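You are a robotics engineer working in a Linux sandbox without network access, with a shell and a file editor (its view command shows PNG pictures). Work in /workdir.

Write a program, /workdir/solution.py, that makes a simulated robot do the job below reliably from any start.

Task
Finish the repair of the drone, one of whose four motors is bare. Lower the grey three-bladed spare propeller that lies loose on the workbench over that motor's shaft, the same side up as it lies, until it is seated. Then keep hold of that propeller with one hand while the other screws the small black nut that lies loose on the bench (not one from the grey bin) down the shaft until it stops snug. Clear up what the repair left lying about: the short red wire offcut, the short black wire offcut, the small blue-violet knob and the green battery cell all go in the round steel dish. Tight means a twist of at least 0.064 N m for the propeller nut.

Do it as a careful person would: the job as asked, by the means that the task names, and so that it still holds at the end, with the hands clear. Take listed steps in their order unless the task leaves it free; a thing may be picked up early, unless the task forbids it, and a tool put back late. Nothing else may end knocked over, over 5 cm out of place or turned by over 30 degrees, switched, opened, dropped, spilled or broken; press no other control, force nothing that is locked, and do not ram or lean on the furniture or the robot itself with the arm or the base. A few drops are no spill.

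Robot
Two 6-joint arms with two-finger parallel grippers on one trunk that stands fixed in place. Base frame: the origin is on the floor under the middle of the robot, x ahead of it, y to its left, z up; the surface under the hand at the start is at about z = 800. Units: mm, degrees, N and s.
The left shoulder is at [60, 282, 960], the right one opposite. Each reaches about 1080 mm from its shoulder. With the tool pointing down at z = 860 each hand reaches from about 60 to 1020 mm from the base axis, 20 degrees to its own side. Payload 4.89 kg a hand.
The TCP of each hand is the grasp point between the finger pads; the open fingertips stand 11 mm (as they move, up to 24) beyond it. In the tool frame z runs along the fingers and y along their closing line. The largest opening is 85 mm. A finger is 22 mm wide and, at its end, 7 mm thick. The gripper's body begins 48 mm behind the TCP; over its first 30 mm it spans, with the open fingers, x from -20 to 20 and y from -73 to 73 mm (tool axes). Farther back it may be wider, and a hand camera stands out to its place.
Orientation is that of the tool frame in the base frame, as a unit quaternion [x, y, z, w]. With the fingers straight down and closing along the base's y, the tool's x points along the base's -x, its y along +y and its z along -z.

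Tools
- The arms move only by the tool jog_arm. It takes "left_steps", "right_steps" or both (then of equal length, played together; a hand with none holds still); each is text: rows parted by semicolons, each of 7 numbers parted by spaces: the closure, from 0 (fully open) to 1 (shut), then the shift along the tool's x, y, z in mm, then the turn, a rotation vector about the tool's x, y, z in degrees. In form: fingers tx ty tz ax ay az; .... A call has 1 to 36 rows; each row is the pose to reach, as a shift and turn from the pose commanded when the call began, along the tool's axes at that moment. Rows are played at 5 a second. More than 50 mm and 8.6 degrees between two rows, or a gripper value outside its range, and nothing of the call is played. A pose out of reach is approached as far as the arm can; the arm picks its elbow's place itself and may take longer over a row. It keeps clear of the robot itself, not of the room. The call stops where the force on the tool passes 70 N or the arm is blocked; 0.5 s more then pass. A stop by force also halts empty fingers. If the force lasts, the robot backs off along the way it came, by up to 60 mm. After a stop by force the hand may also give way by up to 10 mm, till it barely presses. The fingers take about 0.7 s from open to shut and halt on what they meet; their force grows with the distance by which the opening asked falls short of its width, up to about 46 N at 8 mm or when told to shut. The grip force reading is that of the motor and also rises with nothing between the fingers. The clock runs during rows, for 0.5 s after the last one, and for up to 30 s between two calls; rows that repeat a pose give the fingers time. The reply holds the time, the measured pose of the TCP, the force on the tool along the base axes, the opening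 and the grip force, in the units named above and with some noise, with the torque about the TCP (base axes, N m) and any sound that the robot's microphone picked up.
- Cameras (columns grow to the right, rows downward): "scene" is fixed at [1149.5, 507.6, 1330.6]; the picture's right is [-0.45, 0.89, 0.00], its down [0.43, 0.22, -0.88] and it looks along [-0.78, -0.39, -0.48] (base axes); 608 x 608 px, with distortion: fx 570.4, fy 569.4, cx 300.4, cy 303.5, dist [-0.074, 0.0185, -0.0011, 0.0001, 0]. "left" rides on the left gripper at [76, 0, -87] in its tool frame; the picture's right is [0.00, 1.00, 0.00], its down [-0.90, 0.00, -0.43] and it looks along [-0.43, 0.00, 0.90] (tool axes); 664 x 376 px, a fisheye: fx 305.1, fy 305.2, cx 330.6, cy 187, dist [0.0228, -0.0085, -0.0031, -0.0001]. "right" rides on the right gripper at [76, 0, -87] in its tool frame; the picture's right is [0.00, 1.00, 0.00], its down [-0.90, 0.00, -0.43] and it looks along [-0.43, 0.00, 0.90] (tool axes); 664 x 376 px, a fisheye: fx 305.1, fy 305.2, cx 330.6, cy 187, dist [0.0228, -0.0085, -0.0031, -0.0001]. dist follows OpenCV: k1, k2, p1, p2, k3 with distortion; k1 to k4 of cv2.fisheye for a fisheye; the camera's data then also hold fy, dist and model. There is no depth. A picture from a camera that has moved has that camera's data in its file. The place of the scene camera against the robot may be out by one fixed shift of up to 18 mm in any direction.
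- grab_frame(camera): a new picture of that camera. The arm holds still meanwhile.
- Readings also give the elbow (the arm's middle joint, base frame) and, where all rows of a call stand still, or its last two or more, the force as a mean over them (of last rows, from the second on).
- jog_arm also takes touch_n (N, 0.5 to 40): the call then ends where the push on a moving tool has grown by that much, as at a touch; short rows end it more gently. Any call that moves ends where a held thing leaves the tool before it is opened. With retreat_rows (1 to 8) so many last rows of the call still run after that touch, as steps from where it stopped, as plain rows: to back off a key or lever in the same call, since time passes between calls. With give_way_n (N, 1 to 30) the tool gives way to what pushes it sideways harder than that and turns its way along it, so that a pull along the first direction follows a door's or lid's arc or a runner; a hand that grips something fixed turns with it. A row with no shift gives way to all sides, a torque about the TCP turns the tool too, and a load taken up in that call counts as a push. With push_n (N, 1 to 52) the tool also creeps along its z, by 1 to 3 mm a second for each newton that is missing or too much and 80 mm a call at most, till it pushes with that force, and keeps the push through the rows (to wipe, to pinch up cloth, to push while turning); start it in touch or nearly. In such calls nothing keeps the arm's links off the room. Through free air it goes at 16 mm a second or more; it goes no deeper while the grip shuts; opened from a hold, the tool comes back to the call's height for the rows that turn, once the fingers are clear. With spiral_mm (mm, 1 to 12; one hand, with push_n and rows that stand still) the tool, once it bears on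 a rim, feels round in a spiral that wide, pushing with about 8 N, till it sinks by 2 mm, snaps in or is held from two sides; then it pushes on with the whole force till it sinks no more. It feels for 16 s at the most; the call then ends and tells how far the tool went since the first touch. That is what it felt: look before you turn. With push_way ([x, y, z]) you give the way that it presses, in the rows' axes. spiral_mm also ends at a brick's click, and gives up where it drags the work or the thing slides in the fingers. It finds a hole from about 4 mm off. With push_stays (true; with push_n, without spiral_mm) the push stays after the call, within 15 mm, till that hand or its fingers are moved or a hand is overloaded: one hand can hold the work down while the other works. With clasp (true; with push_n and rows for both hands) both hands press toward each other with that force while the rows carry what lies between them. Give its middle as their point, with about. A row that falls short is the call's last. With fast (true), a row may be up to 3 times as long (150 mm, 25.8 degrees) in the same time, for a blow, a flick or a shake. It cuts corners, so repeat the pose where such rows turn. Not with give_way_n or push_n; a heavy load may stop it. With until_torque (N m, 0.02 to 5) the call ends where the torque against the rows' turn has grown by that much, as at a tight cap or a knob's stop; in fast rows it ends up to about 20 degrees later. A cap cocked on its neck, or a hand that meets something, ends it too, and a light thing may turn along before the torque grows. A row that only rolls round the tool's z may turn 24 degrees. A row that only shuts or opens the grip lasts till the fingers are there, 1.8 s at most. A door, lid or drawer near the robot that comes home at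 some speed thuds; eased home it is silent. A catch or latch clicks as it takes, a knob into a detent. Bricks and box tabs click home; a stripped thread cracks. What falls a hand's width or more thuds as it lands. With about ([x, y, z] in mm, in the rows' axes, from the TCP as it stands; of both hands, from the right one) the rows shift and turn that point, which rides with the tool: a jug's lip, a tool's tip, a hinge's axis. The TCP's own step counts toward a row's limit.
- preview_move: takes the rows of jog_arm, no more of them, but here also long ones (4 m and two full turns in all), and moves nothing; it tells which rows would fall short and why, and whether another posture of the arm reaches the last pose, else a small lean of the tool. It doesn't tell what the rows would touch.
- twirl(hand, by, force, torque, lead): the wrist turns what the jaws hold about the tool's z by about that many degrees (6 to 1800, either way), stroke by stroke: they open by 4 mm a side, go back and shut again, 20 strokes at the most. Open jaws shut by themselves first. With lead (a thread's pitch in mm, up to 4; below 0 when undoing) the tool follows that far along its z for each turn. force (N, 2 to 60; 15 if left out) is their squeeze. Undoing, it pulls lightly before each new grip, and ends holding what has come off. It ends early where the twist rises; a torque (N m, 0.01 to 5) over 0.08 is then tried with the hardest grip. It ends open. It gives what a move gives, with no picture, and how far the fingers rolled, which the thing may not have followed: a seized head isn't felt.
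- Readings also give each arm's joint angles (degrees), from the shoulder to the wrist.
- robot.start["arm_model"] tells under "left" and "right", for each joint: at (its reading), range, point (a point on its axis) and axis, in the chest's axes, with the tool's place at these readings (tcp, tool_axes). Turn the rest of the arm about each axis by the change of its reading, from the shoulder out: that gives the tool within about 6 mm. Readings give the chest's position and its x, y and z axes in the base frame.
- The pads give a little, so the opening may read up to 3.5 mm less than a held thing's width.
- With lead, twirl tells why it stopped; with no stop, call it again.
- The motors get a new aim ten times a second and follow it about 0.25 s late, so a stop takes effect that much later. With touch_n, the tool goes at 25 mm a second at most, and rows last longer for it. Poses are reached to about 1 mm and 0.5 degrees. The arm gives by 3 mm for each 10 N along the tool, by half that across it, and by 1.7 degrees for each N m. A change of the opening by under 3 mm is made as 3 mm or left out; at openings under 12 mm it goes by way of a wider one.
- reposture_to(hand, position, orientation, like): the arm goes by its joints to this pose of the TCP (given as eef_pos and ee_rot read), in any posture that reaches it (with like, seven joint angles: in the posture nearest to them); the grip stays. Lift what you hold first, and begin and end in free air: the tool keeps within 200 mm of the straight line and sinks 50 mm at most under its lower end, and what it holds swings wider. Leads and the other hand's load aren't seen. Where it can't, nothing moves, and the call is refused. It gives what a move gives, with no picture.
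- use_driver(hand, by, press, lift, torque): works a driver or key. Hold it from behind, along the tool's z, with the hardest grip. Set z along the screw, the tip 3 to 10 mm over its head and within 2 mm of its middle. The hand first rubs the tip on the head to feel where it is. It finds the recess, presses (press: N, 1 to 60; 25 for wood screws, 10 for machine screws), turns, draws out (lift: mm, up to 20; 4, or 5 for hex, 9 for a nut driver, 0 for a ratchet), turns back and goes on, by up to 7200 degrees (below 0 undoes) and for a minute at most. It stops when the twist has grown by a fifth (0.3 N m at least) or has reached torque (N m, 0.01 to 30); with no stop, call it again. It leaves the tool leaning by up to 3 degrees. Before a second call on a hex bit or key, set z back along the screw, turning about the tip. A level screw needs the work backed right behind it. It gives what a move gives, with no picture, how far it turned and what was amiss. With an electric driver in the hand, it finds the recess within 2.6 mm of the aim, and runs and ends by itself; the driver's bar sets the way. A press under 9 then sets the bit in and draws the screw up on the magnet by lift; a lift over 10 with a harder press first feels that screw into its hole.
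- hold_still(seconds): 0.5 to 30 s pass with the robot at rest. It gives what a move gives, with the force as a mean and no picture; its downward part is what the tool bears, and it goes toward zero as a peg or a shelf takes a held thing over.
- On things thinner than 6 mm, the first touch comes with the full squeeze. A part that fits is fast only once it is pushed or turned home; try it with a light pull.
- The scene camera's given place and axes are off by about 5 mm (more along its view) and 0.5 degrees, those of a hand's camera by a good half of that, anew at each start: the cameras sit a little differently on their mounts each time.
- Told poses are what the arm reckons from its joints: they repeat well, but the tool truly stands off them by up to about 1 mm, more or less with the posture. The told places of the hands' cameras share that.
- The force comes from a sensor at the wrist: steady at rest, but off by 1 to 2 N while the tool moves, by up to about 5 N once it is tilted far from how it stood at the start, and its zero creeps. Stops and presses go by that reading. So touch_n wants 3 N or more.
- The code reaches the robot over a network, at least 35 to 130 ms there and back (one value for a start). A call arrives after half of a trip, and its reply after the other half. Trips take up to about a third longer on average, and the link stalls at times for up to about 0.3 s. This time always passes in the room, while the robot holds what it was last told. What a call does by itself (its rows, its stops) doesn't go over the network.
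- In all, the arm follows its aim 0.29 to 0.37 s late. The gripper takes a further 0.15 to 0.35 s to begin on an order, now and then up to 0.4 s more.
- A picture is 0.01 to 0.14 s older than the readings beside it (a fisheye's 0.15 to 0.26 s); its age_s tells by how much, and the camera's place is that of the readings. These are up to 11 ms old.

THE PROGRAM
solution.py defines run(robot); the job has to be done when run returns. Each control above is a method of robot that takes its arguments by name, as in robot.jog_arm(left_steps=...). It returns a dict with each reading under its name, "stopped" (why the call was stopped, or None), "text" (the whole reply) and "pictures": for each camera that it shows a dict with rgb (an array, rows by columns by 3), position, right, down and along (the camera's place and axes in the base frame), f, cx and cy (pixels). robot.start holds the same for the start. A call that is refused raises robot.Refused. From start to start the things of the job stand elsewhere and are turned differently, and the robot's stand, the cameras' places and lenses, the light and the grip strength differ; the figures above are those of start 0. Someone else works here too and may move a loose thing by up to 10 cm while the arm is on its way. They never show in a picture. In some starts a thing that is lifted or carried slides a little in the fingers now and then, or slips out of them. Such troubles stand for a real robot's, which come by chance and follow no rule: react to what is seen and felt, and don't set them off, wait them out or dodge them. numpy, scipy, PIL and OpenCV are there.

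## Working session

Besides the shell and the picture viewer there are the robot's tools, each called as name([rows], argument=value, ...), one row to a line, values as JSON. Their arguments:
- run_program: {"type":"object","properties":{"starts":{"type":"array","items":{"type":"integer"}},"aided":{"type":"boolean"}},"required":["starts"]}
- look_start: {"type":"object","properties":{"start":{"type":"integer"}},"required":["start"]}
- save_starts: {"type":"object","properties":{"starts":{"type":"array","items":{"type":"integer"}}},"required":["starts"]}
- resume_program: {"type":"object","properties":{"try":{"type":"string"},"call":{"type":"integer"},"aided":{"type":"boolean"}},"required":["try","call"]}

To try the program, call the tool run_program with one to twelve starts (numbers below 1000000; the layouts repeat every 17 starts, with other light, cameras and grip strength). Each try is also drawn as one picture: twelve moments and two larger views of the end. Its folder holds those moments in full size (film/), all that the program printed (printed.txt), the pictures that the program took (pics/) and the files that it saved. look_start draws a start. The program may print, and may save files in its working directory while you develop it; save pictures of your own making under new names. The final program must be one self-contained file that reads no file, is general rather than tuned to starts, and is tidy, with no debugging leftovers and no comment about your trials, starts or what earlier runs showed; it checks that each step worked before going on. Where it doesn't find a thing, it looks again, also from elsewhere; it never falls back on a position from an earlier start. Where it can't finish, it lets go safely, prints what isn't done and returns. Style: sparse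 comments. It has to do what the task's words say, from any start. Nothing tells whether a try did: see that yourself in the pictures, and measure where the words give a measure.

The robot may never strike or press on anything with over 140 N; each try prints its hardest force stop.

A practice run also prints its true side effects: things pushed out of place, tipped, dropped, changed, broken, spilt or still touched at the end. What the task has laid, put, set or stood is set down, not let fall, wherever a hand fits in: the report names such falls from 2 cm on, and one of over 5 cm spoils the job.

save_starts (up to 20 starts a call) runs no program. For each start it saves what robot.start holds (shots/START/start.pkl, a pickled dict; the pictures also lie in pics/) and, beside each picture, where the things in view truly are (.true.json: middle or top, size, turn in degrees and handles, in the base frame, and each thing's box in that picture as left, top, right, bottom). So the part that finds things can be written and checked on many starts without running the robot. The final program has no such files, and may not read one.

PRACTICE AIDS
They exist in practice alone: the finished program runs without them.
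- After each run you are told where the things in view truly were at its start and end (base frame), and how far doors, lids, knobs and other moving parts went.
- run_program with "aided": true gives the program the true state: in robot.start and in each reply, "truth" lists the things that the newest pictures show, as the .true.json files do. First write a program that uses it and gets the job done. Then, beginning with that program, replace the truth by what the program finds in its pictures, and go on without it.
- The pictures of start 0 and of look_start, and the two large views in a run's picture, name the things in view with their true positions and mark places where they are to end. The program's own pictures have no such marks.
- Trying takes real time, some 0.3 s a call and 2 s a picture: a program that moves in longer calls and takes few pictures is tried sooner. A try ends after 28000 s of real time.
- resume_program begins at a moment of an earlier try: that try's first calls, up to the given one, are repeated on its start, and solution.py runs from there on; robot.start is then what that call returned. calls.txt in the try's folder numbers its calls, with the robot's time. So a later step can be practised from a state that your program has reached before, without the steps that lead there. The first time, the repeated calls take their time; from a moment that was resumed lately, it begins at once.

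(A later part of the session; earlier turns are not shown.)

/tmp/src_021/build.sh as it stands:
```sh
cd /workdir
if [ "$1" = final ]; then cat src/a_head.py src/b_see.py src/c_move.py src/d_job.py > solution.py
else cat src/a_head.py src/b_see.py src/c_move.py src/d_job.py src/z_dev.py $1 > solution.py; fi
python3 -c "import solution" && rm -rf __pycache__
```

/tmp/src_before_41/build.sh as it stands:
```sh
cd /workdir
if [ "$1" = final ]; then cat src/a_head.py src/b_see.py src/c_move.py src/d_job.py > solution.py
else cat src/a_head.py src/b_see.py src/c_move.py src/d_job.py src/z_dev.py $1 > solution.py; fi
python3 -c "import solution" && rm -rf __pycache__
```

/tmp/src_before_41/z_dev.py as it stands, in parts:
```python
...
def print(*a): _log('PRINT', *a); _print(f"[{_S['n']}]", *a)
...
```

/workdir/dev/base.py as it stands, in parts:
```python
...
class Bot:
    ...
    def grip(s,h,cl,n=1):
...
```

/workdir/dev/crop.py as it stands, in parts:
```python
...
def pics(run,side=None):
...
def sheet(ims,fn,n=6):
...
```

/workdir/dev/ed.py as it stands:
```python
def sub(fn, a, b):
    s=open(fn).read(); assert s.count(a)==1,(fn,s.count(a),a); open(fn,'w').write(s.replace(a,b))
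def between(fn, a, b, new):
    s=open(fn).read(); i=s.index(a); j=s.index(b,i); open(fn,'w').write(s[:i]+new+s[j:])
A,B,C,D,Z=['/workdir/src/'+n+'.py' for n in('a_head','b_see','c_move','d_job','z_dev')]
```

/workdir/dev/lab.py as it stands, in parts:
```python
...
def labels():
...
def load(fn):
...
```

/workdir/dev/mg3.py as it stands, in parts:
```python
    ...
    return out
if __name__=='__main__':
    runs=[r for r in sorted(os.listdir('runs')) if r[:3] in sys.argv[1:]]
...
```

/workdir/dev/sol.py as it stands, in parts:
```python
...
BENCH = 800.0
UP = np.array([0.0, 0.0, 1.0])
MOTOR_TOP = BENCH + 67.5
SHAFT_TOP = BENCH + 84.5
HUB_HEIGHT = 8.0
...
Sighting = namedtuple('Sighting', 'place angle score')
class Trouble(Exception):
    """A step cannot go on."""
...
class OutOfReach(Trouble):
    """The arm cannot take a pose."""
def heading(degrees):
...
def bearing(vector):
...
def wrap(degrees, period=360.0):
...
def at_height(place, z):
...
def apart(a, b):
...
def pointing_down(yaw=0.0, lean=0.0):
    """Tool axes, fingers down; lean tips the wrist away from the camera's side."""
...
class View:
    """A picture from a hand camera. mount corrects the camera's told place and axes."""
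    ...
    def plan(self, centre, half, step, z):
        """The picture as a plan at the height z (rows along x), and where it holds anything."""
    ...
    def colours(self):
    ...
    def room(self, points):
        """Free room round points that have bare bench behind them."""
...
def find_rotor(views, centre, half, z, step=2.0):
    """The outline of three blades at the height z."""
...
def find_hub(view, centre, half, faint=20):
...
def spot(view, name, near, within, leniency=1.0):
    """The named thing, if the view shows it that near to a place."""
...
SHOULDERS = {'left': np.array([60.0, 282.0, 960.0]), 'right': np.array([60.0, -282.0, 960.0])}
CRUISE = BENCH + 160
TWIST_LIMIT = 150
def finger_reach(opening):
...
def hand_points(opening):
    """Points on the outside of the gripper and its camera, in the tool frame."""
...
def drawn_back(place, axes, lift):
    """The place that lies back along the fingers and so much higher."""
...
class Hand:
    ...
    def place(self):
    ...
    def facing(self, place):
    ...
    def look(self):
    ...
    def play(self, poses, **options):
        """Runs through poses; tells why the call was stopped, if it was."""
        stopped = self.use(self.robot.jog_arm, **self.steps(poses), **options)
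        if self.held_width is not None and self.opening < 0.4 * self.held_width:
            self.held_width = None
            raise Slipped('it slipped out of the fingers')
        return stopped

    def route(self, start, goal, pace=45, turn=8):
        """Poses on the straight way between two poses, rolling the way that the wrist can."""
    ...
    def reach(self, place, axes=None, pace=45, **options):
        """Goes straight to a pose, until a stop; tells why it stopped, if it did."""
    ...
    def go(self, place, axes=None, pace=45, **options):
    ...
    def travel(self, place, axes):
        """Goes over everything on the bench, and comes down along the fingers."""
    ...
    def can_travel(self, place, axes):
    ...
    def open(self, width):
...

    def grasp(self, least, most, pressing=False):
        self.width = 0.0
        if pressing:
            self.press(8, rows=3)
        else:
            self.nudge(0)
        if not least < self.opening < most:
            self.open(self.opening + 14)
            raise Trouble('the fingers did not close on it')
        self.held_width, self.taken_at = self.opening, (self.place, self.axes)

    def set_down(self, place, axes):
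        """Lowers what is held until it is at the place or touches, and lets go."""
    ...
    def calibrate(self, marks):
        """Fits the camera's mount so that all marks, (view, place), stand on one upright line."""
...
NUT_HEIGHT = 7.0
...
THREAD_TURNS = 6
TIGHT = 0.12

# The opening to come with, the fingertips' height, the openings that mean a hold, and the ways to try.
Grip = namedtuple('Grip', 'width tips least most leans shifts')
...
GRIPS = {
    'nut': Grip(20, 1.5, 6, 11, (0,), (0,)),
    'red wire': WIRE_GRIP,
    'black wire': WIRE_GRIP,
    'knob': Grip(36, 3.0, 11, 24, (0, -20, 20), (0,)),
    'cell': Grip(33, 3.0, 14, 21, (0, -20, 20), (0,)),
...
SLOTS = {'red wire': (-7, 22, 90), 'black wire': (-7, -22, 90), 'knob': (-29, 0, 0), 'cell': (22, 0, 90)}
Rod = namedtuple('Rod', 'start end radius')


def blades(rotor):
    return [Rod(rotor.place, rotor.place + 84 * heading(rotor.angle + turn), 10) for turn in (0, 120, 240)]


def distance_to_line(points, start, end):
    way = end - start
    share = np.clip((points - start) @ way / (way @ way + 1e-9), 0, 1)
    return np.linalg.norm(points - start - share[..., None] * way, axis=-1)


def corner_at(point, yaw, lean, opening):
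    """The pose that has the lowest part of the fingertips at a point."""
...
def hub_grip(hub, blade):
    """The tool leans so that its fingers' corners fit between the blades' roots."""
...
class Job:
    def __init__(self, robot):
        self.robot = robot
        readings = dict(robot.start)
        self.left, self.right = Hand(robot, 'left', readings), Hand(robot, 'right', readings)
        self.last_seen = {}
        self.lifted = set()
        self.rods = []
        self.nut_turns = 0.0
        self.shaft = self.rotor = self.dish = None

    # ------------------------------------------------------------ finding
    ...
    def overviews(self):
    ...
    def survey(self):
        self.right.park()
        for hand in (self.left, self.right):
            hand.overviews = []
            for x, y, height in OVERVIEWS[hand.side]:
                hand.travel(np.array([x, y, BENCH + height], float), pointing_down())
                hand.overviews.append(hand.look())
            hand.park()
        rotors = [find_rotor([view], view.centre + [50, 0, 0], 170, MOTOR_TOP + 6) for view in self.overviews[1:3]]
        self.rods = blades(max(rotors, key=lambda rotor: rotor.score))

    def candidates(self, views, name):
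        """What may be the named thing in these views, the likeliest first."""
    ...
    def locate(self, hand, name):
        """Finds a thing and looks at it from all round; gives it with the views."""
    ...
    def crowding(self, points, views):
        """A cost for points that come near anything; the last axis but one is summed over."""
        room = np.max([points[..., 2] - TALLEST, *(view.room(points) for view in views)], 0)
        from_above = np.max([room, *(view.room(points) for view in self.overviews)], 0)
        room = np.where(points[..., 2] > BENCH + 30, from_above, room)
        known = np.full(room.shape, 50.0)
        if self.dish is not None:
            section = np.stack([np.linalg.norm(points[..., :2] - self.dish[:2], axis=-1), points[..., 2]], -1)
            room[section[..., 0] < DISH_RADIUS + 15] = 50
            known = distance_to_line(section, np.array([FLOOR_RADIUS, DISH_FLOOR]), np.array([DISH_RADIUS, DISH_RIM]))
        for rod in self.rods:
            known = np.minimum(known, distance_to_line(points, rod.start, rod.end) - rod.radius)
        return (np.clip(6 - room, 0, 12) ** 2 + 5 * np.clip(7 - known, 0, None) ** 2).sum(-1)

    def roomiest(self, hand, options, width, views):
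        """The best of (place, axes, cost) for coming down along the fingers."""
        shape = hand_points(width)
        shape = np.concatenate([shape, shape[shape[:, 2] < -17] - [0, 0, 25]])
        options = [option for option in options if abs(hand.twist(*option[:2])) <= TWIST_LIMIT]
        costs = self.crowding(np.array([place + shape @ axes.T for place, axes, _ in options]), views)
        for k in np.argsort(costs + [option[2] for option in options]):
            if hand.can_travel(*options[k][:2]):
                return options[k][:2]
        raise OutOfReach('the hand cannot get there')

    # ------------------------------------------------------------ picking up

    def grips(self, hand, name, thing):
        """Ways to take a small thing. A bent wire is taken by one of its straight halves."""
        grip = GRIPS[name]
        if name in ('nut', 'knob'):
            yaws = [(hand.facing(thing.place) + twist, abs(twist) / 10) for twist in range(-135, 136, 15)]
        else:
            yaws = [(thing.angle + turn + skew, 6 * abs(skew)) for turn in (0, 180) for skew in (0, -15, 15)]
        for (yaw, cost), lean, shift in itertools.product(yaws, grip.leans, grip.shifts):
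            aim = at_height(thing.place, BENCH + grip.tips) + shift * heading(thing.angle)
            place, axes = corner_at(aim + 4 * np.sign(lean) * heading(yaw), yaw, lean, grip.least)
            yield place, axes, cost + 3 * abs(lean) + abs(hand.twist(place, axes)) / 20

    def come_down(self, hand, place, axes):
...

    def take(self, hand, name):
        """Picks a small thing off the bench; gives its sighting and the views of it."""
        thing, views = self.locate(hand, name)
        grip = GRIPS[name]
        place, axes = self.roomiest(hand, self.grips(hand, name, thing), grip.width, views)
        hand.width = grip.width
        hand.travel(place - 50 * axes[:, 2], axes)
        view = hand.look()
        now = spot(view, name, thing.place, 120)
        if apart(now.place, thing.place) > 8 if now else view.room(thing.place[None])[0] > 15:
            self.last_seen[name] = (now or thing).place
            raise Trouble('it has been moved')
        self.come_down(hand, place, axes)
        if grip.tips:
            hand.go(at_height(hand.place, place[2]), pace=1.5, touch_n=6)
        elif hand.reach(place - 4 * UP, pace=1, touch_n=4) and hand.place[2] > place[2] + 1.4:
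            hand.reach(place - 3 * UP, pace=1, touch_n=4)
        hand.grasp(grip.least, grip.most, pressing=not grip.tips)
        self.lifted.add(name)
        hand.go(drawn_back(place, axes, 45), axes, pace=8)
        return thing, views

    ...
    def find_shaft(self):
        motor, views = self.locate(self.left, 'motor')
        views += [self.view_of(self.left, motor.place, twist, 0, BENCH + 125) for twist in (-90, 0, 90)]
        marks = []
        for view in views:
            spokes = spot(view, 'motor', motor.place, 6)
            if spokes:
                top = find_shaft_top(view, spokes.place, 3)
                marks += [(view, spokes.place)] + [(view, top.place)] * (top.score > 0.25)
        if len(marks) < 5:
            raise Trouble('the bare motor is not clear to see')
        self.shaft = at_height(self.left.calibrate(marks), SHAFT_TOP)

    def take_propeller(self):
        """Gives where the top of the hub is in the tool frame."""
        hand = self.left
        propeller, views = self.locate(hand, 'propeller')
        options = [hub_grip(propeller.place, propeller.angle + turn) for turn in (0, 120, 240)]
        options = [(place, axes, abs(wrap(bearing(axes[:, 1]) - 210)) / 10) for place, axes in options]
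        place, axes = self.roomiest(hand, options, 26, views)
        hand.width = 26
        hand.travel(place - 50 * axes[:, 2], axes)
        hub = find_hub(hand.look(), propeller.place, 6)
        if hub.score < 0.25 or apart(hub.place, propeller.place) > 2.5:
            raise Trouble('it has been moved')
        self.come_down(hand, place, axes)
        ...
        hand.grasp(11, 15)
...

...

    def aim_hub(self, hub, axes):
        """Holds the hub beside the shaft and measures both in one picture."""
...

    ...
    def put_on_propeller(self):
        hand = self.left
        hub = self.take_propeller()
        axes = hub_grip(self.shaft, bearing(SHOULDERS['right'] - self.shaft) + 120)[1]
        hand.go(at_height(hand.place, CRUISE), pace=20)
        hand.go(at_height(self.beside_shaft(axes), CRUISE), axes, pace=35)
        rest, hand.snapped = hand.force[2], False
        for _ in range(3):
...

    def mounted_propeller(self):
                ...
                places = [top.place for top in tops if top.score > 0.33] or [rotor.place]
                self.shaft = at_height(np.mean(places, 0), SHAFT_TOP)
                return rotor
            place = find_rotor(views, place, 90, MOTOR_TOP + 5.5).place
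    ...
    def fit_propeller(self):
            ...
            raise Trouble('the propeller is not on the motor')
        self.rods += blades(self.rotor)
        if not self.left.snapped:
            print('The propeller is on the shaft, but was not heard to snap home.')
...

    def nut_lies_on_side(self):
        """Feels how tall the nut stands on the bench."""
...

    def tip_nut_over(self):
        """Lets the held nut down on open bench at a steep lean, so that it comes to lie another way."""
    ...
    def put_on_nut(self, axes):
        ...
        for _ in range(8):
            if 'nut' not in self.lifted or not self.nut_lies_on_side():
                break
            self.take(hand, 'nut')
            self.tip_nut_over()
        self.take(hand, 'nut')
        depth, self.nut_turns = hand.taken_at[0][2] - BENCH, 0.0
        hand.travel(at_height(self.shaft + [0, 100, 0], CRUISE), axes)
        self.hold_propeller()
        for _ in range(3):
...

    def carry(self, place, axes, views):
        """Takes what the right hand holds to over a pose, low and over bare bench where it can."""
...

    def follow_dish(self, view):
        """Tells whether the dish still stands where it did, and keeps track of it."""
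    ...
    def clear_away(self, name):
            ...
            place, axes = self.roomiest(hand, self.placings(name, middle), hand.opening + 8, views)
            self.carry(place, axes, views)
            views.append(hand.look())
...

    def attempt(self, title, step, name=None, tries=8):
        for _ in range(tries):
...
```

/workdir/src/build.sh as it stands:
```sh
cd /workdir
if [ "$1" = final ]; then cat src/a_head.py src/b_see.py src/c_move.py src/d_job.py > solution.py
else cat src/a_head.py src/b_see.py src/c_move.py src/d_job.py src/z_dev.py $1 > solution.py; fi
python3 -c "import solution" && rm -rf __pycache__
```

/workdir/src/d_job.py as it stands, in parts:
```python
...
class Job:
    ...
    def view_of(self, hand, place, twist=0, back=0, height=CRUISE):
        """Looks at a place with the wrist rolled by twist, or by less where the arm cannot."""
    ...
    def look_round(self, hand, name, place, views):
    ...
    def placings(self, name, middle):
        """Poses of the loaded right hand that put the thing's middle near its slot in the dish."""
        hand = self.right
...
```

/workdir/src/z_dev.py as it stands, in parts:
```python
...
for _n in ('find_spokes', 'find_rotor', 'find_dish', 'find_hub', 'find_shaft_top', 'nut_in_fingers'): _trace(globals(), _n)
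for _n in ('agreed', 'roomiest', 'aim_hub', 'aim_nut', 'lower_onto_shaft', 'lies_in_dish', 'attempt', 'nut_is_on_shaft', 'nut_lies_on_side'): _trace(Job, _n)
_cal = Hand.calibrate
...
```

```bash
cd /workdir && cat > /tmp/a.py <<'E'
import sys; sys.path.insert(0,'/workdir/dev')
from crop import *
run='042_start401'
P=np.array([508,-18,802.3]); ims=[]
for fn in pics(run,'right')[3:16]:
    p=load(fn); v=View(p,np.zeros(6))
    if apart(v.origin,P)<170:
        t=spot(v,'red wire',P,120)
        print(fn[-13:-10], v.origin.round(), t and (t.place.round(1), round(t.angle)), v.room(P[None]).round(1))
        if v.origin[2]<1000 and len(ims)<2:
            ims.append(cv2.resize(p['rgb'][...,::-1],(664,376))); m=np.clip(v.tint*160,0,255).astype(np.uint8); m[v.colours['red']]=(255,0,255); ims.append(cv2.resize(m[::-1,::-1,::-1],(664,376)))
sheet(ims,'a.png',n=2)
E
python3 /tmp/a.py
```

```text
181 [ 460. -154. 1046.] None [-108.4]
184 [ 436.  -64. 1046.] (array([506.4, -27.7, 802.3]), 96) [-2.5]
187 [ 613.  -91. 1047.] (array([518.6, -16.3, 802.3]), 96) [7.6]
191 [ 508.   94. 1046.] (array([503.2, -12. , 802.3]), 95) [-2.]
197 [512. -85. 960.] (array([515.8, -24.6, 802.3]), 96) [1.4]
201 [ 448.  -63. 1046.] (array([506.1, -27.7, 802.3]), 96) [-2.5]
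204 [ 614.  -90. 1046.] (array([518.5, -16.2, 802.3]), 96) [7.3]
208 [ 508.   95. 1046.] (array([503.2, -11.8, 802.3]), 95) [-1.9]
211 [ 400.   33. 1045.] (array([500.1, -20.7, 802.3]), 96) [2.1]
215 [510. -89. 961.] (array([515.7, -24.4, 802.3]), 96) [0.4]
```

View /workdir/v/a.png

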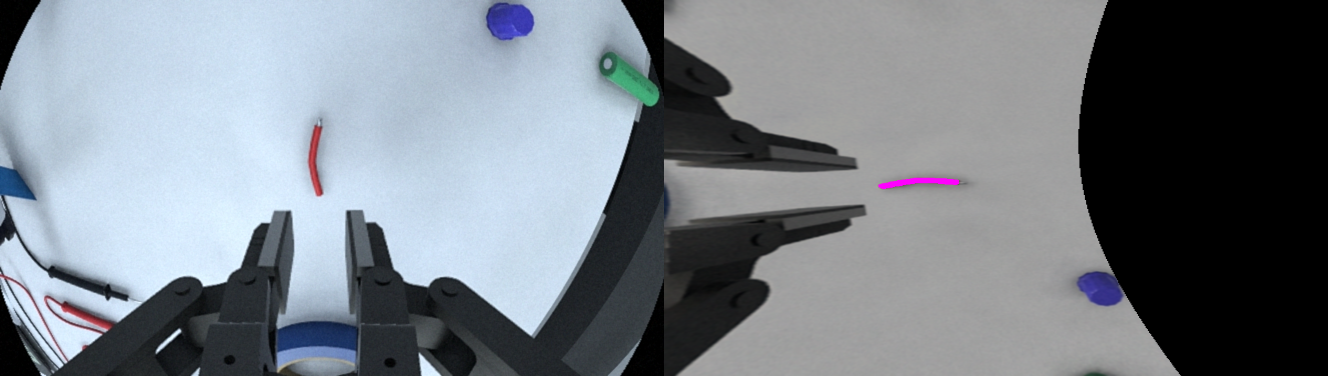

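```bash
cd /workdir && cat > /tmp/p.py <<'E'
import sys; sys.path.insert(0,'/workdir/dev')
from ed import *
between(D,"    def look_round","    def agreed",'''    def look_round(self, hand, name, place, views):
        within, wanted = (10, 2) if hand.calibrated else (28, 3)
        marks = [(views[0], spot(views[0], name, place, 8))]
        for twist in (120, -120, -60, 60):
            if len(views) >= 3 and sum(thing is not None for _, thing in marks) >= wanted:
                break
            views.append(self.view_of(hand, place, twist, 45))
            marks.append((views[-1], spot(views[-1], name, place, within)))
        return [(view, thing) for view, thing in marks if thing]

''')
E
python3 /tmp/p.py; for s in 403 409; do echo == $s; sed -n '52,150p' runs/042_start$s/calls.txt | sed 's/ s jog_arm/j/; s/ s grab_frame/G/; s/ s preview_move/p/; s/ /:/' | tr '\n' ' '; echo; python3 - <<E
import json,glob
for f in sorted(glob.glob('/workdir/runs/042_start$s/pics/*_left.json'))[12:36]:
    j=json.load(open(f)); print(f[-13:-10], [round(x) for x in j['position']], end='; ')
E
echo; done
```

```text
== 403
52:89.8j 53:89.9G 54:92.6j 55:93.9j 56:95.0j 57:96.3j 58:98.2j 59:100.3j 60:102.2j 61:106.2j 62:106.3p 63:108.2j 64:108.2G 65:108.3p 66:110.4j 67:110.5G 68:114.5p 69:116.6j 70:116.7G 71:116.8p 72:119.0j 73:119.1G 74:123.5p 75:125.3j 76:125.3G 77:129.0p 78:131.5j 79:131.6G 80:135.2p 81:137.7j 82:139.8j 83:139.9G 84:144.7p 85:147.2j 86:148.7j 87:151.0j 88:151.1G 89:153.8j 90:155.1j 91:156.2j 92:157.3j 93:158.8j 94:160.5j 95:162.6j 96:164.5j 97:166.8j 98:166.9p 99:168.6j 100:168.6G 101:168.7p 102:170.8j 103:170.9G 104:174.1p 105:176.4j 106:176.5G 107:176.6p 108:178.7j 109:178.7G 110:183.0p 111:184.5j 112:184.6G 113:189.8p 114:192.3j 115:192.4G 116:196.4p 117:198.9j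 118:201.0j 119:201.1G 120:205.2p 121:205.3p 122:207.0j 123:209.3j 124:209.3G 125:212.1j 126:213.4j 127:215.1j 128:217.2j 129:217.3p 130:219.8j 131:221.1j 132:221.2G 133:221.2p 134:223.6j 135:223.6G 136:228.7p 137:231.0j 138:231.1G 139:231.2p 140:233.2j 141:233.3G 142:238.4p 143:239.9j 144:239.9G 145:243.2p 146:245.7j 147:245.8G 148:248.5p 149:251.0j 150:253.1j 
066 [372, 423, 985]; 080 [673, -44, 1047]; 083 [631, 56, 1047]; 087 [744, -119, 1046]; 090 [707, -16, 1047]; 094 [625, 95, 1047]; 098 [738, -47, 1047]; 103 [802, 154, 1047]; 109 [716, 75, 985]; 123 [673, -44, 1047]; 126 [631, 55, 1047]; 130 [757, -36, 1047]; 133 [710, 60, 1047]; 137 [629, 95, 1047]; 140 [775, -25, 1046]; 145 [830, 177, 1048]; 151 [742, 96, 986]; 160 [674, -44, 1047]; 163 [631, 56, 1046]; 166 [757, -37, 1047]; 170 [709, 59, 1047]; 173 [668, 120, 1046]; 177 [779, -23, 1046]; 181 [832, 182, 1047]; 
== 409
52:91.3G 53:94.1j 54:95.5j 55:97.1j 56:99.1j 57:101.3j 58:103.3j 59:108.1j 60:110.7j 61:111.9j 62:113.3j 63:113.5p 64:115.4j 65:115.6G 66:115.7p 67:118.1j 68:118.2G 69:123.4p 70:125.8j 71:125.9G 72:126.0p 73:128.4j 74:128.6G 75:132.3p 76:133.9j 77:134.0G 78:139.0p 79:141.6j 80:141.8G 81:145.6p 82:148.2j 83:150.3j 84:150.5G 85:155.6p 86:155.7p 87:155.8p 88:158.4j 89:160.2j 90:160.4G 91:160.5p 92:162.7j 93:162.8G 94:165.5p 95:167.9j 96:168.1G 97:168.4p 98:170.8j 99:170.9G 100:176.0p 101:177.6j 102:177.8G 103:180.6p 104:183.2j 105:183.3G 106:186.9p 107:189.6j 108:191.8j 109:191.9G 110:196.9p 111:197.1p 112:197.2p 113:199.8j 114:201.6j 115:201.7G 116:201.8p 117:204.2j 118:204.4G 119:209.2p 120:211.6j 121:211.7G 122:211.8p 123:214.2j 124:214.4G 125:218.7p 126:220.2j 127:220.4G 128:224.1p 129:226.7j 130:226.8G 131:230.1p 132:232.7j 133:234.9j 134:235.0G 135:240.0p 136:240.2p 137:240.3p 138:242.9j 139:244.7j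 140:244.8G 141:244.9p 142:247.3j 143:247.5G 144:252.7p 145:255.1j 146:255.2G 147:255.4p 148:257.8j 149:257.9G 150:261.3p 
064 [529, 387, 985]; 081 [781, 4, 1047]; 084 [729, 98, 1047]; 088 [874, 53, 1047]; 091 [814, 141, 1047]; 095 [720, 140, 1047]; 099 [850, 5, 1047]; 104 [893, 210, 1047]; 111 [781, 4, 1047]; 114 [728, 98, 1046]; 118 [874, 53, 1046]; 121 [813, 141, 1046]; 125 [736, 136, 1047]; 128 [850, 4, 1046]; 133 [892, 211, 1047]; 140 [782, 5, 1047]; 143 [729, 98, 1047]; 147 [875, 53, 1047]; 150 [815, 140, 1048]; 153 [736, 137, 1046]; 157 [848, 5, 1047]; 161 [892, 210, 1047]; 168 [782, 4, 1048]; 171 [729, 98, 1047]; 
```

```bash
cd /workdir && cat > /tmp/a.py <<'E'
import sys; sys.path.insert(0,'/workdir/dev')
from crop import *
ims=[]
for run,ks,P in (('042_start403',(94,137,173),[720,80,805]),('042_start409',(95,104),[810,110,805])):
    for k in ks:
        v=View(load(f'/workdir/runs/{run}/pics/{k:03d}_left.png'),np.zeros(6))
        im,seen=v.plan(np.array(P,float),150,0.75,805); im=np.clip(im[::-1,::-1,::-1],0,255).astype(np.uint8).copy(); cv2.putText(im,f'{run[-3:]} {k}',(2,14),0,.5,(0,0,255),1); ims.append(im)
fs=pics('042_start403','left')
for fn in fs[-1:]:
    v=View(load(fn),np.zeros(6)); im,seen=v.plan(np.array([720,80,805.]),150,0.75,805); ims.append(np.clip(im[::-1,::-1,::-1],0,255).astype(np.uint8))
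sheet(ims,'a.png',n=3)
E
python3 /tmp/a.py
```

```text
(no output)
```

View /workdir/v/a.png

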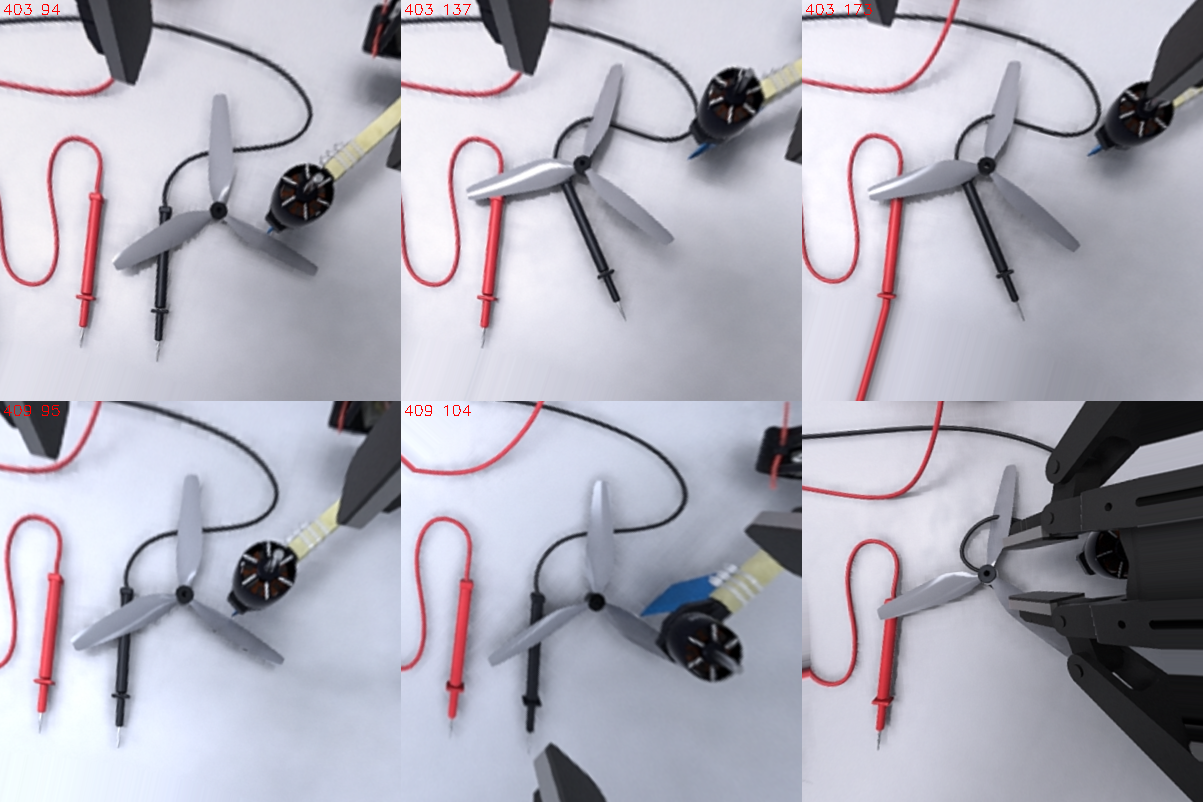

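```bash
cd /workdir && grep -H "slipped" runs/0[1-4]*/printed.txt | sed 's/runs.//; s/.printed.txt//; s/: it slipped.*//; s/put the //; s/ in the dish//' | tr '\n' ';' | cut -c1-1800; echo; for r in $(grep -l "propeller: it slipped\|nut: it slipped" runs/0[12]*/log.txt runs/030*/log.txt 2>/dev/null); do echo $r; grep -B3 -m2 "propeller: it slipped\|nut: it slipped" $r | cut -c1-150 | grep " l "; done | head -40
```

```text
016_start1:red wire;016_start1:black wire;021_start4:[134] red wire;021_start4:[155] red wire;021_start4:[248] cell;021_start9:[161] red wire;021_start9:[227] cell;027_start4:    raise Slipped('it slipped out of the fingers');027_start4:<run_path>.Slipped;028_start9:it slipped out of the fingers;030_start100:[101] screw down the nut;030_start100:[166] getting clear;030_start101:[159] red wire;032_start112:[60] fit the propeller;032_start112:[89] fit the propeller;032_start112:[118] fit the propeller;032_start112:[146] fit the propeller;032_start112:[176] fit the propeller;032_start112:[210] fit the propeller;032_start113:[59] fit the propeller;032_start113:[89] fit the propeller;032_start113:[119] fit the propeller;032_start113:[148] fit the propeller;032_start113:[179] fit the propeller;032_start113:[209] fit the propeller;032_start114:[60] fit the propeller;032_start114:[89] fit the propeller;032_start114:[122] fit the propeller;032_start114:[150] fit the propeller;032_start114:[179] fit the propeller;032_start114:[209] fit the propeller;033_start200:cell;033_start202:red wire;042_start400:cell;042_start403:fit the propeller;042_start403:fit the propeller;042_start406:black wire;042_start406:black wire;042_start409:fit the propeller;042_start409:red wire;042_start409:cell;042_start410:black wire;042_start410:cell;

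runs/030_start100/log.txt
[99 162s]   l {'touch_n': 6} [520.4, 0.3, 826.0] F [-0.4, 0.2, 1.3] op 20.4
[100 164s]   l  [520.4, 0.3, 826.0] F [-0.7, 0.3, 1.6] op 8.1
[101 165s]   l  [520.6, -0.1, 871.3] F [-0.5, 0.5, 0.2] op 0.0 stopped in row 7 (left hand): the held thing left the tool; the commanded pose is now t
```

```bash
cd /workdir && cat > /tmp/p.py <<'E'
import sys; sys.path.insert(0,'/workdir/dev')
from ed import *
# hand
sub(C,"self.opening < 0.4 * self.held_width:","self.opening < max(0.4 * self.held_width, self.width + 1):")
sub(C,"""    def grasp(self, least, most, pressing=False):
        self.width = 0.0
""","""    def grasp(self, least, most, pressing=False, width=0.0):
        self.width = width
""")
# job: state and obstacles
sub(D,"""        self.rods = []
        self.nut_turns = 0.0
        self.shaft = self.rotor = self.dish = None
""","""        self.rotors = {}
        self.motor_views = []
        self.nut_turns = 0.0
        self.shaft = self.rotor = self.dish = self.propeller_home = None
""")
sub(D,"self.rods = blades(max(rotors, key=lambda rotor: rotor.score))","self.rotors['neighbour'] = max(rotors, key=lambda rotor: rotor.score)")
sub(D,"Rod = namedtuple('Rod', 'start end radius')\n","")
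between(D,"def blades(rotor)","def distance_to_line",'''def along_blades(rotor, radii, sides=(0,)):
    """Points at these distances along each blade and beside it."""
    return np.array([rotor.place + radius * heading(rotor.angle + turn) + side * heading(rotor.angle + turn + 90)
                     for turn in (0, 120, 240) for radius in radii for side in sides])


''')
sub(D,"""        for rod in self.rods:
            known = np.minimum(known, distance_to_line(points, rod.start, rod.end) - rod.radius)
        return (np.clip(6 - room, 0, 12) ** 2 + 5 * np.clip(7 - known, 0, None) ** 2).sum(-1)
""","""        for rotor in self.rotors.values():
            for tip in along_blades(rotor, [84]):
                known = np.minimum(known, distance_to_line(points, rotor.place, tip) - 10)
        known = np.minimum(known, self.off_motor(points))
        return (np.clip(6 - room, 0, 12) ** 2 + 5 * np.clip(7 - known, 0, None) ** 2).sum(-1)

    def off_motor(self, points):
        \"\"\"Distance to the repaired motor and the leg under it.\"\"\"
        if self.shaft is None:
            return np.full(points.shape[:-1], 50.0)
        return distance_to_line(points, at_height(self.shaft, BENCH), at_height(self.shaft, MOTOR_TOP - 2)) - 22
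""")
between(D,"        options = [option for option in options if abs(hand.twist","    # ------------------------------------------------------------ picking up",'''        options = [(place, axes, cost) for place, axes, cost in options
                   if abs(hand.twist(place, axes)) <= TWIST_LIMIT and self.off_motor(place + shape @ axes.T).min() > 0]
        if options:
            costs = self.crowding(np.array([place + shape @ axes.T for place, axes, _ in options]), views)
            for k in np.argsort(costs + [option[2] for option in options]):
                if hand.can_travel(*options[k][:2]):
                    return options[k][:2]
        raise OutOfReach('the hand cannot get there')

    def carry(self, hand, place, axes, views, load):
        """Takes a load, given as points of the tool, to over a pose: low and over bare bench where it can."""
        shape = np.concatenate([hand_points(hand.opening), load])
        for lift, detour in [*itertools.product((0, 25), (0, -60, 60, -120, 120)), (65, 0)]:
            start = drawn_back(hand.place, hand.axes, lift), hand.axes
            goal = drawn_back(place, axes, max(start[0][2] - place[2], 35)), axes
            direct = hand.route(start, goal, 10)
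            halfway, half_turned = direct[len(direct) // 2]
            halfway = halfway + detour * heading(bearing(goal[0] - start[0]) + 90), half_turned
            poses = hand.route(start, halfway, 10) + hand.route(halfway, goal, 10)
            if self.crowding(np.array([p + shape @ a.T for p, a in poses]), views).max() < 20:
                break
        for pose in [start] * (lift > 0) + [halfway] * (detour != 0) + [goal]:
            hand.go(*pose, pace=25)

    def open_spot(self, near, radius):
        """A place by a point, on its far side from the right arm, with so much bare bench round it."""
        spots = [at_height(near + [x, y, 0], BENCH) for x in range(-160, 21, 20) for y in range(0, 181, 20)]
        spots = np.array(sorted(spots, key=lambda place: apart(place, near)))
        room = np.max([view.room(spots) for view in self.overviews + self.motor_views], 0)
        return spots[np.argmax(np.minimum(room, radius))]

''')
between(D,"    def carry(self, place, axes, views)","    def follow_dish","")
sub(D,"self.carry(place, axes, views)","self.carry(hand, place, axes, views, SMALL_LOAD)")
sub(D,"TIGHT = 0.12\n","TIGHT = 0.12\nSMALL_LOAD = [(x, 0, 24) for x in (-35, -20, 20, 35)]\n")
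# grips with a choice of leans
sub(D,"""    def grips(self, hand, name, thing):""","""    def grips(self, hand, name, thing, leans=None):""")
sub(D,"itertools.product(yaws, grip.leans, grip.shifts)","itertools.product(yaws, leans or grip.leans, grip.shifts)")
sub(D,"""            place, axes = corner_at(aim + 4 * np.sign(lean) * heading(yaw), yaw, lean, grip.least)""",
"""            beyond = np.sign(lean) * np.interp(abs(lean), [30, 45], [4, 0])
            place, axes = corner_at(aim + beyond * heading(yaw), yaw, lean, grip.least)""")
sub(D,"    def take(self, hand, name):","    def take(self, hand, name, leans=None):")
sub(D,"place, axes = self.roomiest(hand, self.grips(hand, name, thing), grip.width, views)","place, axes = self.roomiest(hand, self.grips(hand, name, thing, leans), grip.width, views)")
# the propeller
sub(D,"""        self.shaft = at_height(self.left.calibrate(marks), SHAFT_TOP)
""","""        self.shaft = at_height(self.left.calibrate(marks), SHAFT_TOP)
        self.motor_views = [View(view.picture, self.left.mount) for view in views]
""")
between(D,"    def take_propeller","    def aim_hub",'''    def hub_pose(self, propeller, views):
        options = [hub_grip(propeller.place, propeller.angle + turn) for turn in (0, 120, 240)]
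        options = [(place, axes, abs(wrap(bearing(axes[:, 1]) - 210)) / 10) for place, axes in options]
        return self.roomiest(self.left, options, 26, views)

    def held_blades(self, propeller):
        place, axes = self.left.taken_at
        return (along_blades(propeller, (28, 56, 84)) - 6 * UP - place) @ axes

    def lies_handy(self, propeller, views):
        """Whether the propeller lies on bare bench, with its hub in reach."""
        beside = along_blades(propeller, range(40, 91, 5), (-19, 19)) - HUB_HEIGHT * UP
        with suppress(OutOfReach):
            self.hub_pose(propeller, views)
            return apart(propeller.place, self.shaft) > 120 and np.max([v.room(beside) for v in views], 0).min() > 0
        return False

    def bring_back(self, propeller, views):
        """Takes a fallen propeller by one blade to where it lay at first."""
        hand, options = self.left, []
        for point in along_blades(propeller, (40, 52, 64)):
            for turn, lean in itertools.product((0, 180), (0, -20, 20)):
                pose = corner_at(at_height(point, BENCH + 1.5), bearing(point - propeller.place) + turn, lean, 15)
                options.append((*pose, 3 * abs(lean) - apart(point, self.shaft)))
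        place, axes = self.roomiest(hand, options, 34, views + self.motor_views)
        hand.width = 34
        hand.travel(place - 50 * axes[:, 2], axes)
        self.come_down(hand, place, axes)
        hand.reach(at_height(hand.place, place[2]), pace=1.5, touch_n=6)
        hand.grasp(12.5, 20, width=11)
        away = max(130 - apart(propeller.place, self.shaft), 0) * heading(bearing(propeller.place - self.shaft))
        for shift in (15 * UP, 15 * UP + away, 35 * UP + away):
            hand.go(place + shift, axes, pace=5, touch_n=6)
        turn = Rotation.from_euler('z', hand.facing(self.propeller_home) - hand.facing(place), degrees=True).as_matrix()
        place, axes = self.propeller_home + turn @ (place - propeller.place), turn @ axes
        self.carry(hand, place, axes, views + self.motor_views, self.held_blades(propeller))
        hand.set_down(place, axes)
        self.last_seen['propeller'] = self.propeller_home

    def take_propeller(self):
        """Gives its sighting, the views of it and where the top of its hub is in the tool frame."""
        hand = self.left
        propeller, views = self.locate(hand, 'propeller')
        if 'propeller' not in self.lifted:
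            self.propeller_home = propeller.place
        elif not self.lies_handy(propeller, views) and apart(propeller.place, self.propeller_home) > 20:
            self.bring_back(propeller, views)
            propeller, views = self.locate(hand, 'propeller')
        place, axes = self.hub_pose(propeller, views)
        hand.width = 26
        hand.travel(place - 50 * axes[:, 2], axes)
        hub = find_hub(hand.look(), propeller.place, 6)
        if hub.score < 0.25 or apart(hub.place, propeller.place) > 2.5:
            raise Trouble('it has been moved')
        self.come_down(hand, place, axes)
        hand.go(at_height(hand.place, place[2]), pace=1.5, touch_n=6)
        hand.grasp(11, 15)
        self.lifted.add('propeller')
        hub = hand.axes.T @ (propeller.place - hand.place) * [1, 0, 1]
        hand.go(hand.place + 35 * UP, axes, pace=6)
        return propeller, views, hub

    def beside_shaft(self, axes):
        return self.shaft - 45 * heading(bearing(axes[:, 0]) + 65) + (HUB_HEIGHT + 10) * UP

''')
sub(D,"""        hub = self.take_propeller()
        axes = hub_grip(self.shaft, bearing(SHOULDERS['right'] - self.shaft) + 120)[1]
        hand.go(at_height(hand.place, CRUISE), pace=20)
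        hand.go(at_height(self.beside_shaft(axes), CRUISE), axes, pace=35)
""","""        propeller, views, hub = self.take_propeller()
        before_motor = self.shaft + 120 * heading(bearing(-self.shaft))
        place, axes = hub_grip(before_motor, bearing(SHOULDERS['right'] - self.shaft) + 120)
        self.carry(hand, place, axes, views + self.motor_views, self.held_blades(propeller))
        hand.go(at_height(hand.place, (self.beside_shaft(axes) - axes @ hub)[2]), axes, pace=15)
""")
sub(D,"""                self.shaft = at_height(np.mean(places, 0), SHAFT_TOP)
                return rotor""","""                self.shaft, self.rotors['spare'] = at_height(np.mean(places, 0), SHAFT_TOP), rotor
                return rotor""")
sub(D,"        self.rods += blades(self.rotor)\n","")
# the nut
between(D,"    def nut_lies_on_side","    def tip_nut_over",'''    def nut_stands_handy(self):
        """Whether the hand can come straight down on the nut, and feels it no taller than it is on end."""
        hand = self.left
        nut, views = self.locate(hand, 'nut')
        place, axes = self.roomiest(hand, self.grips(hand, 'nut', nut, ANY_LEAN), GRIPS['nut'].width, views)
        if axes[2, 2] > -0.99:
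            return False
        hand.width = 0.0
        hand.travel(place + 50 * UP, axes)
        hand.go(place + 15 * UP, axes, pace=5, touch_n=8)
        hand.reach(place + 4 * UP, pace=1, touch_n=4)
        return hand.place[2] - finger_reach(0) < BENCH + NUT_HEIGHT + 0.5

''')
sub(D,"SMALL_LOAD = [","ANY_LEAN = (0, 45)\nSMALL_LOAD = [")
sub(D,"""            if 'nut' not in self.lifted or not self.nut_lies_on_side():
                break
            self.take(hand, 'nut')
            self.tip_nut_over()
        self.take(hand, 'nut')
        depth, self.nut_turns = hand.taken_at[0][2] - BENCH, 0.0
        hand.travel(at_height(self.shaft + [0, 100, 0], CRUISE), axes)
""","""            if 'nut' not in self.lifted or self.nut_stands_handy():
                break
            self.take(hand, 'nut', ANY_LEAN)
            self.tip_nut_over()
        _, views = self.take(hand, 'nut')
        depth, self.nut_turns = hand.taken_at[0][2] - BENCH, 0.0
        aside = self.open_spot(self.shaft + [-150, 160, 0], 40)
        self.carry(hand, aside + depth * UP, axes, views + self.motor_views, SMALL_LOAD)
""")
sub(D,"def attempt(self, title, step, name=None, tries=8)","def attempt(self, title, step, name=None, tries=10)")
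sub(Z,"'nut_lies_on_side')","'nut_stands_handy', 'lies_handy', 'open_spot')")
E
python3 /tmp/p.py && sh src/build.sh final && cp solution.py dev/sol.py && cat > dev/cy.py <<'E'
import sys; sys.path.insert(0,'/workdir/dev')
from crop import *
import lab, os
from multiprocessing import Pool
cv2.setNumThreads(1)
L=lab.labels()
class R: start={}
def one(run):
    n=int(run.split('start')[1]); T=L[n%17]; M=at_height(T['motor'][0],SHAFT_TOP)
    V=[View(load(f),np.zeros(6)) for f in pics(run,'left')[1:22]]; W=[View(load(f),np.zeros(6)) for f in pics(run,'right')[1:4]]
    j=Job(R); j.left.overviews=V[:2]; j.right.overviews=W; j.shaft=M
    j.motor_views=[v for v in V[2:10] if apart(v.origin,M)<140][:6]
    pv=[v for v in V[2:] if apart(v.origin,T['prop'][0])<160 and v.origin[2]>1030][:3]
    p=find_rotor(pv,at_height(T['prop'][0],805),26,805,2.0); p=Sighting(at_height(p.place,808),p.angle,1)
    rot=[find_rotor([v], v.centre + [50, 0, 0], 170, MOTOR_TOP + 6) for v in j.overviews[1:3]]; j.rotors['n']=max(rot,key=lambda r:r.score)
    h=j.left; h.can_travel=lambda *a:True; moves=[]
    def put(pl,ax): h.readings.update(left_eef_pos=pl,left_ee_rot=Rotation.from_matrix(ax).as_quat(),left_opening=13)
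    h.go=lambda pl,ax,**k:moves.append(pl)
    pl,ax=j.hub_pose(p,pv); h.taken_at=pl,ax; put(pl+35*UP,ax)
    handy=j.lies_handy(p,pv)
    before=M+120*heading(bearing(-M)); q,a=hub_grip(before,bearing(SHOULDERS['right']-M)+120)
    j.carry(h,q,a,pv+j.motor_views,j.held_blades(p)); out=f'{n} handy {handy} prop z{moves[-1][2]-q[2]:.0f} n{len(moves)}'
    nv=[v for v in V[12:] if v.origin[2]>1030 and apart(v.origin,M)>90][-3:]
    nuts=j.candidates(j.overviews,'nut'); N=nuts[0]; nv=[v for v in V[12:] if v.origin[2]>1030 and apart(v.origin,N)<130][-3:]
    aside=j.open_spot(M+[-150,160,0],40); moves.clear(); put(at_height(N,871),pointing_down(h.facing(N)))
    j.carry(h,aside+26*UP,pointing_down(bearing(SHOULDERS['right']-M)+95),nv+j.motor_views,SMALL_LOAD)
    return out+f' | nut {(N-M)[:2].round()} aside {(aside-M)[:2].round()} z{moves[-1][2]-826:.0f} n{len(moves)}'
if __name__=='__main__':
    runs=[r for r in sorted(os.listdir('runs')) if r[:3] in sys.argv[1:] and r[-3:] not in ('403','409')]
    with Pool(2) as p: print('\n'.join(p.map(one,runs)))
E
python3 dev/cy.py 042 041
```

```text
203 handy True prop z100 n2 | nut [-179.  -31.] aside [-150.  160.] z110 n2
207 handy True prop z100 n2 | nut [-182.  -28.] aside [-150.  160.] z110 n2
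300 handy True prop z100 n2 | nut [-187.  -25.] aside [-150.  160.] z70 n2
301 handy True prop z100 n2 | nut [-184.  -28.] aside [-150.  160.] z110 n2
302 handy True prop z100 n2 | nut [-182.  -26.] aside [-150.  160.] z70 n2
303 handy False prop z100 n2 | nut [-183.  -30.] aside [-150.  160.] z110 n2
400 handy True prop z100 n2 | nut [-181.  -29.] aside [-150.  160.] z110 n2
401 handy True prop z100 n2 | nut [-188.  -35.] aside [-150.  160.] z110 n2
402 handy True prop z100 n2 | nut [-183.  -28.] aside [-150.  160.] z70 n2
404 handy True prop z100 n2 | nut [-178.  -28.] aside [-150.  160.] z70 n2
405 handy True prop z100 n2 | nut [-179.  -29.] aside [-150.  160.] z110 n2
406 handy True prop z100 n2 | nut [-183.  -29.] aside [-150.  160.] z110 n2
407 handy True prop z100 n2 | nut [-182.  -32.] aside [-150.  160.] z70 n2
408 handy True prop z100 n2 | nut [-183.  -31.] aside [-150.  160.] z70 n2
410 handy True prop z100 n2 | nut [-186.  -29.] aside [-150.  160.] z70 n2
411 handy True prop z100 n2 | nut [-186.  -29.] aside [-150.  160.] z45 n1
```

```bash
cd /workdir; wc -l src/*.py solution.py; cat dev/cy.py; cat src/build.sh
```

```text
    73 src/a_head.py
   257 src/b_see.py
   218 src/c_move.py
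   699 src/d_job.py
    61 src/z_dev.py
  1247 solution.py
  2555 total
import sys; sys.path.insert(0,'/workdir/dev')
from crop import *
import lab, os
from multiprocessing import Pool
cv2.setNumThreads(1)
L=lab.labels()
class R: start={}
def one(run):
    n=int(run.split('start')[1]); T=L[n%17]; M=at_height(T['motor'][0],SHAFT_TOP)
    V=[View(load(f),np.zeros(6)) for f in pics(run,'left')[1:22]]; W=[View(load(f),np.zeros(6)) for f in pics(run,'right')[1:4]]
    j=Job(R); j.left.overviews=V[:2]; j.right.overviews=W; j.shaft=M
    j.motor_views=[v for v in V[2:10] if apart(v.origin,M)<140][:6]
    pv=[v for v in V[2:] if apart(v.origin,T['prop'][0])<160 and v.origin[2]>1030][:3]
    p=find_rotor(pv,at_height(T['prop'][0],805),26,805,2.0); p=Sighting(at_height(p.place,808),p.angle,1)
    rot=[find_rotor([v], v.centre + [50, 0, 0], 170, MOTOR_TOP + 6) for v in j.overviews[1:3]]; j.rotors['n']=max(rot,key=lambda r:r.score)
    h=j.left; h.can_travel=lambda *a:True; moves=[]
    def put(pl,ax): h.readings.update(left_eef_pos=pl,left_ee_rot=Rotation.from_matrix(ax).as_quat(),left_opening=13)
    h.go=lambda pl,ax,**k:moves.append(pl)
    pl,ax=j.hub_pose(p,pv); h.taken_at=pl,ax; put(pl+35*UP,ax)
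    handy=j.lies_handy(p,pv)
    before=M+120*heading(bearing(-M)); q,a=hub_grip(before,bearing(SHOULDERS['right']-M)+120)
    j.carry(h,q,a,pv+j.motor_views,j.held_blades(p)); out=f'{n} handy {handy} prop z{moves[-1][2]-q[2]:.0f} n{len(moves)}'
    nv=[v for v in V[12:] if v.origin[2]>1030 and apart(v.origin,M)>90][-3:]
    nuts=j.candidates(j.overviews,'nut'); N=nuts[0]; nv=[v for v in V[12:] if v.origin[2]>1030 and apart(v.origin,N)<130][-3:]
    aside=j.open_spot(M+[-150,160,0],40); moves.clear(); put(at_height(N,871),pointing_down(h.facing(N)))
    j.carry(h,aside+26*UP,pointing_down(bearing(SHOULDERS['right']-M)+95),nv+j.motor_views,SMALL_LOAD)
    return out+f' | nut {(N-M)[:2].round()} aside {(aside-M)[:2].round()} z{moves[-1][2]-826:.0f} n{len(moves)}'
if __name__=='__main__':
    runs=[r for r in sorted(os.listdir('runs')) if r[:3] in sys.argv[1:] and r[-3:] not in ('403','409')]
    with Pool(2) as p: print('\n'.join(p.map(one,runs)))
cd /workdir
if [ "$1" = final ]; then cat src/a_head.py src/b_see.py src/c_move.py src/d_job.py > solution.py
else cat src/a_head.py src/b_see.py src/c_move.py src/d_job.py src/z_dev.py $1 > solution.py; fi
python3 -c "import solution" && rm -rf __pycache__
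```

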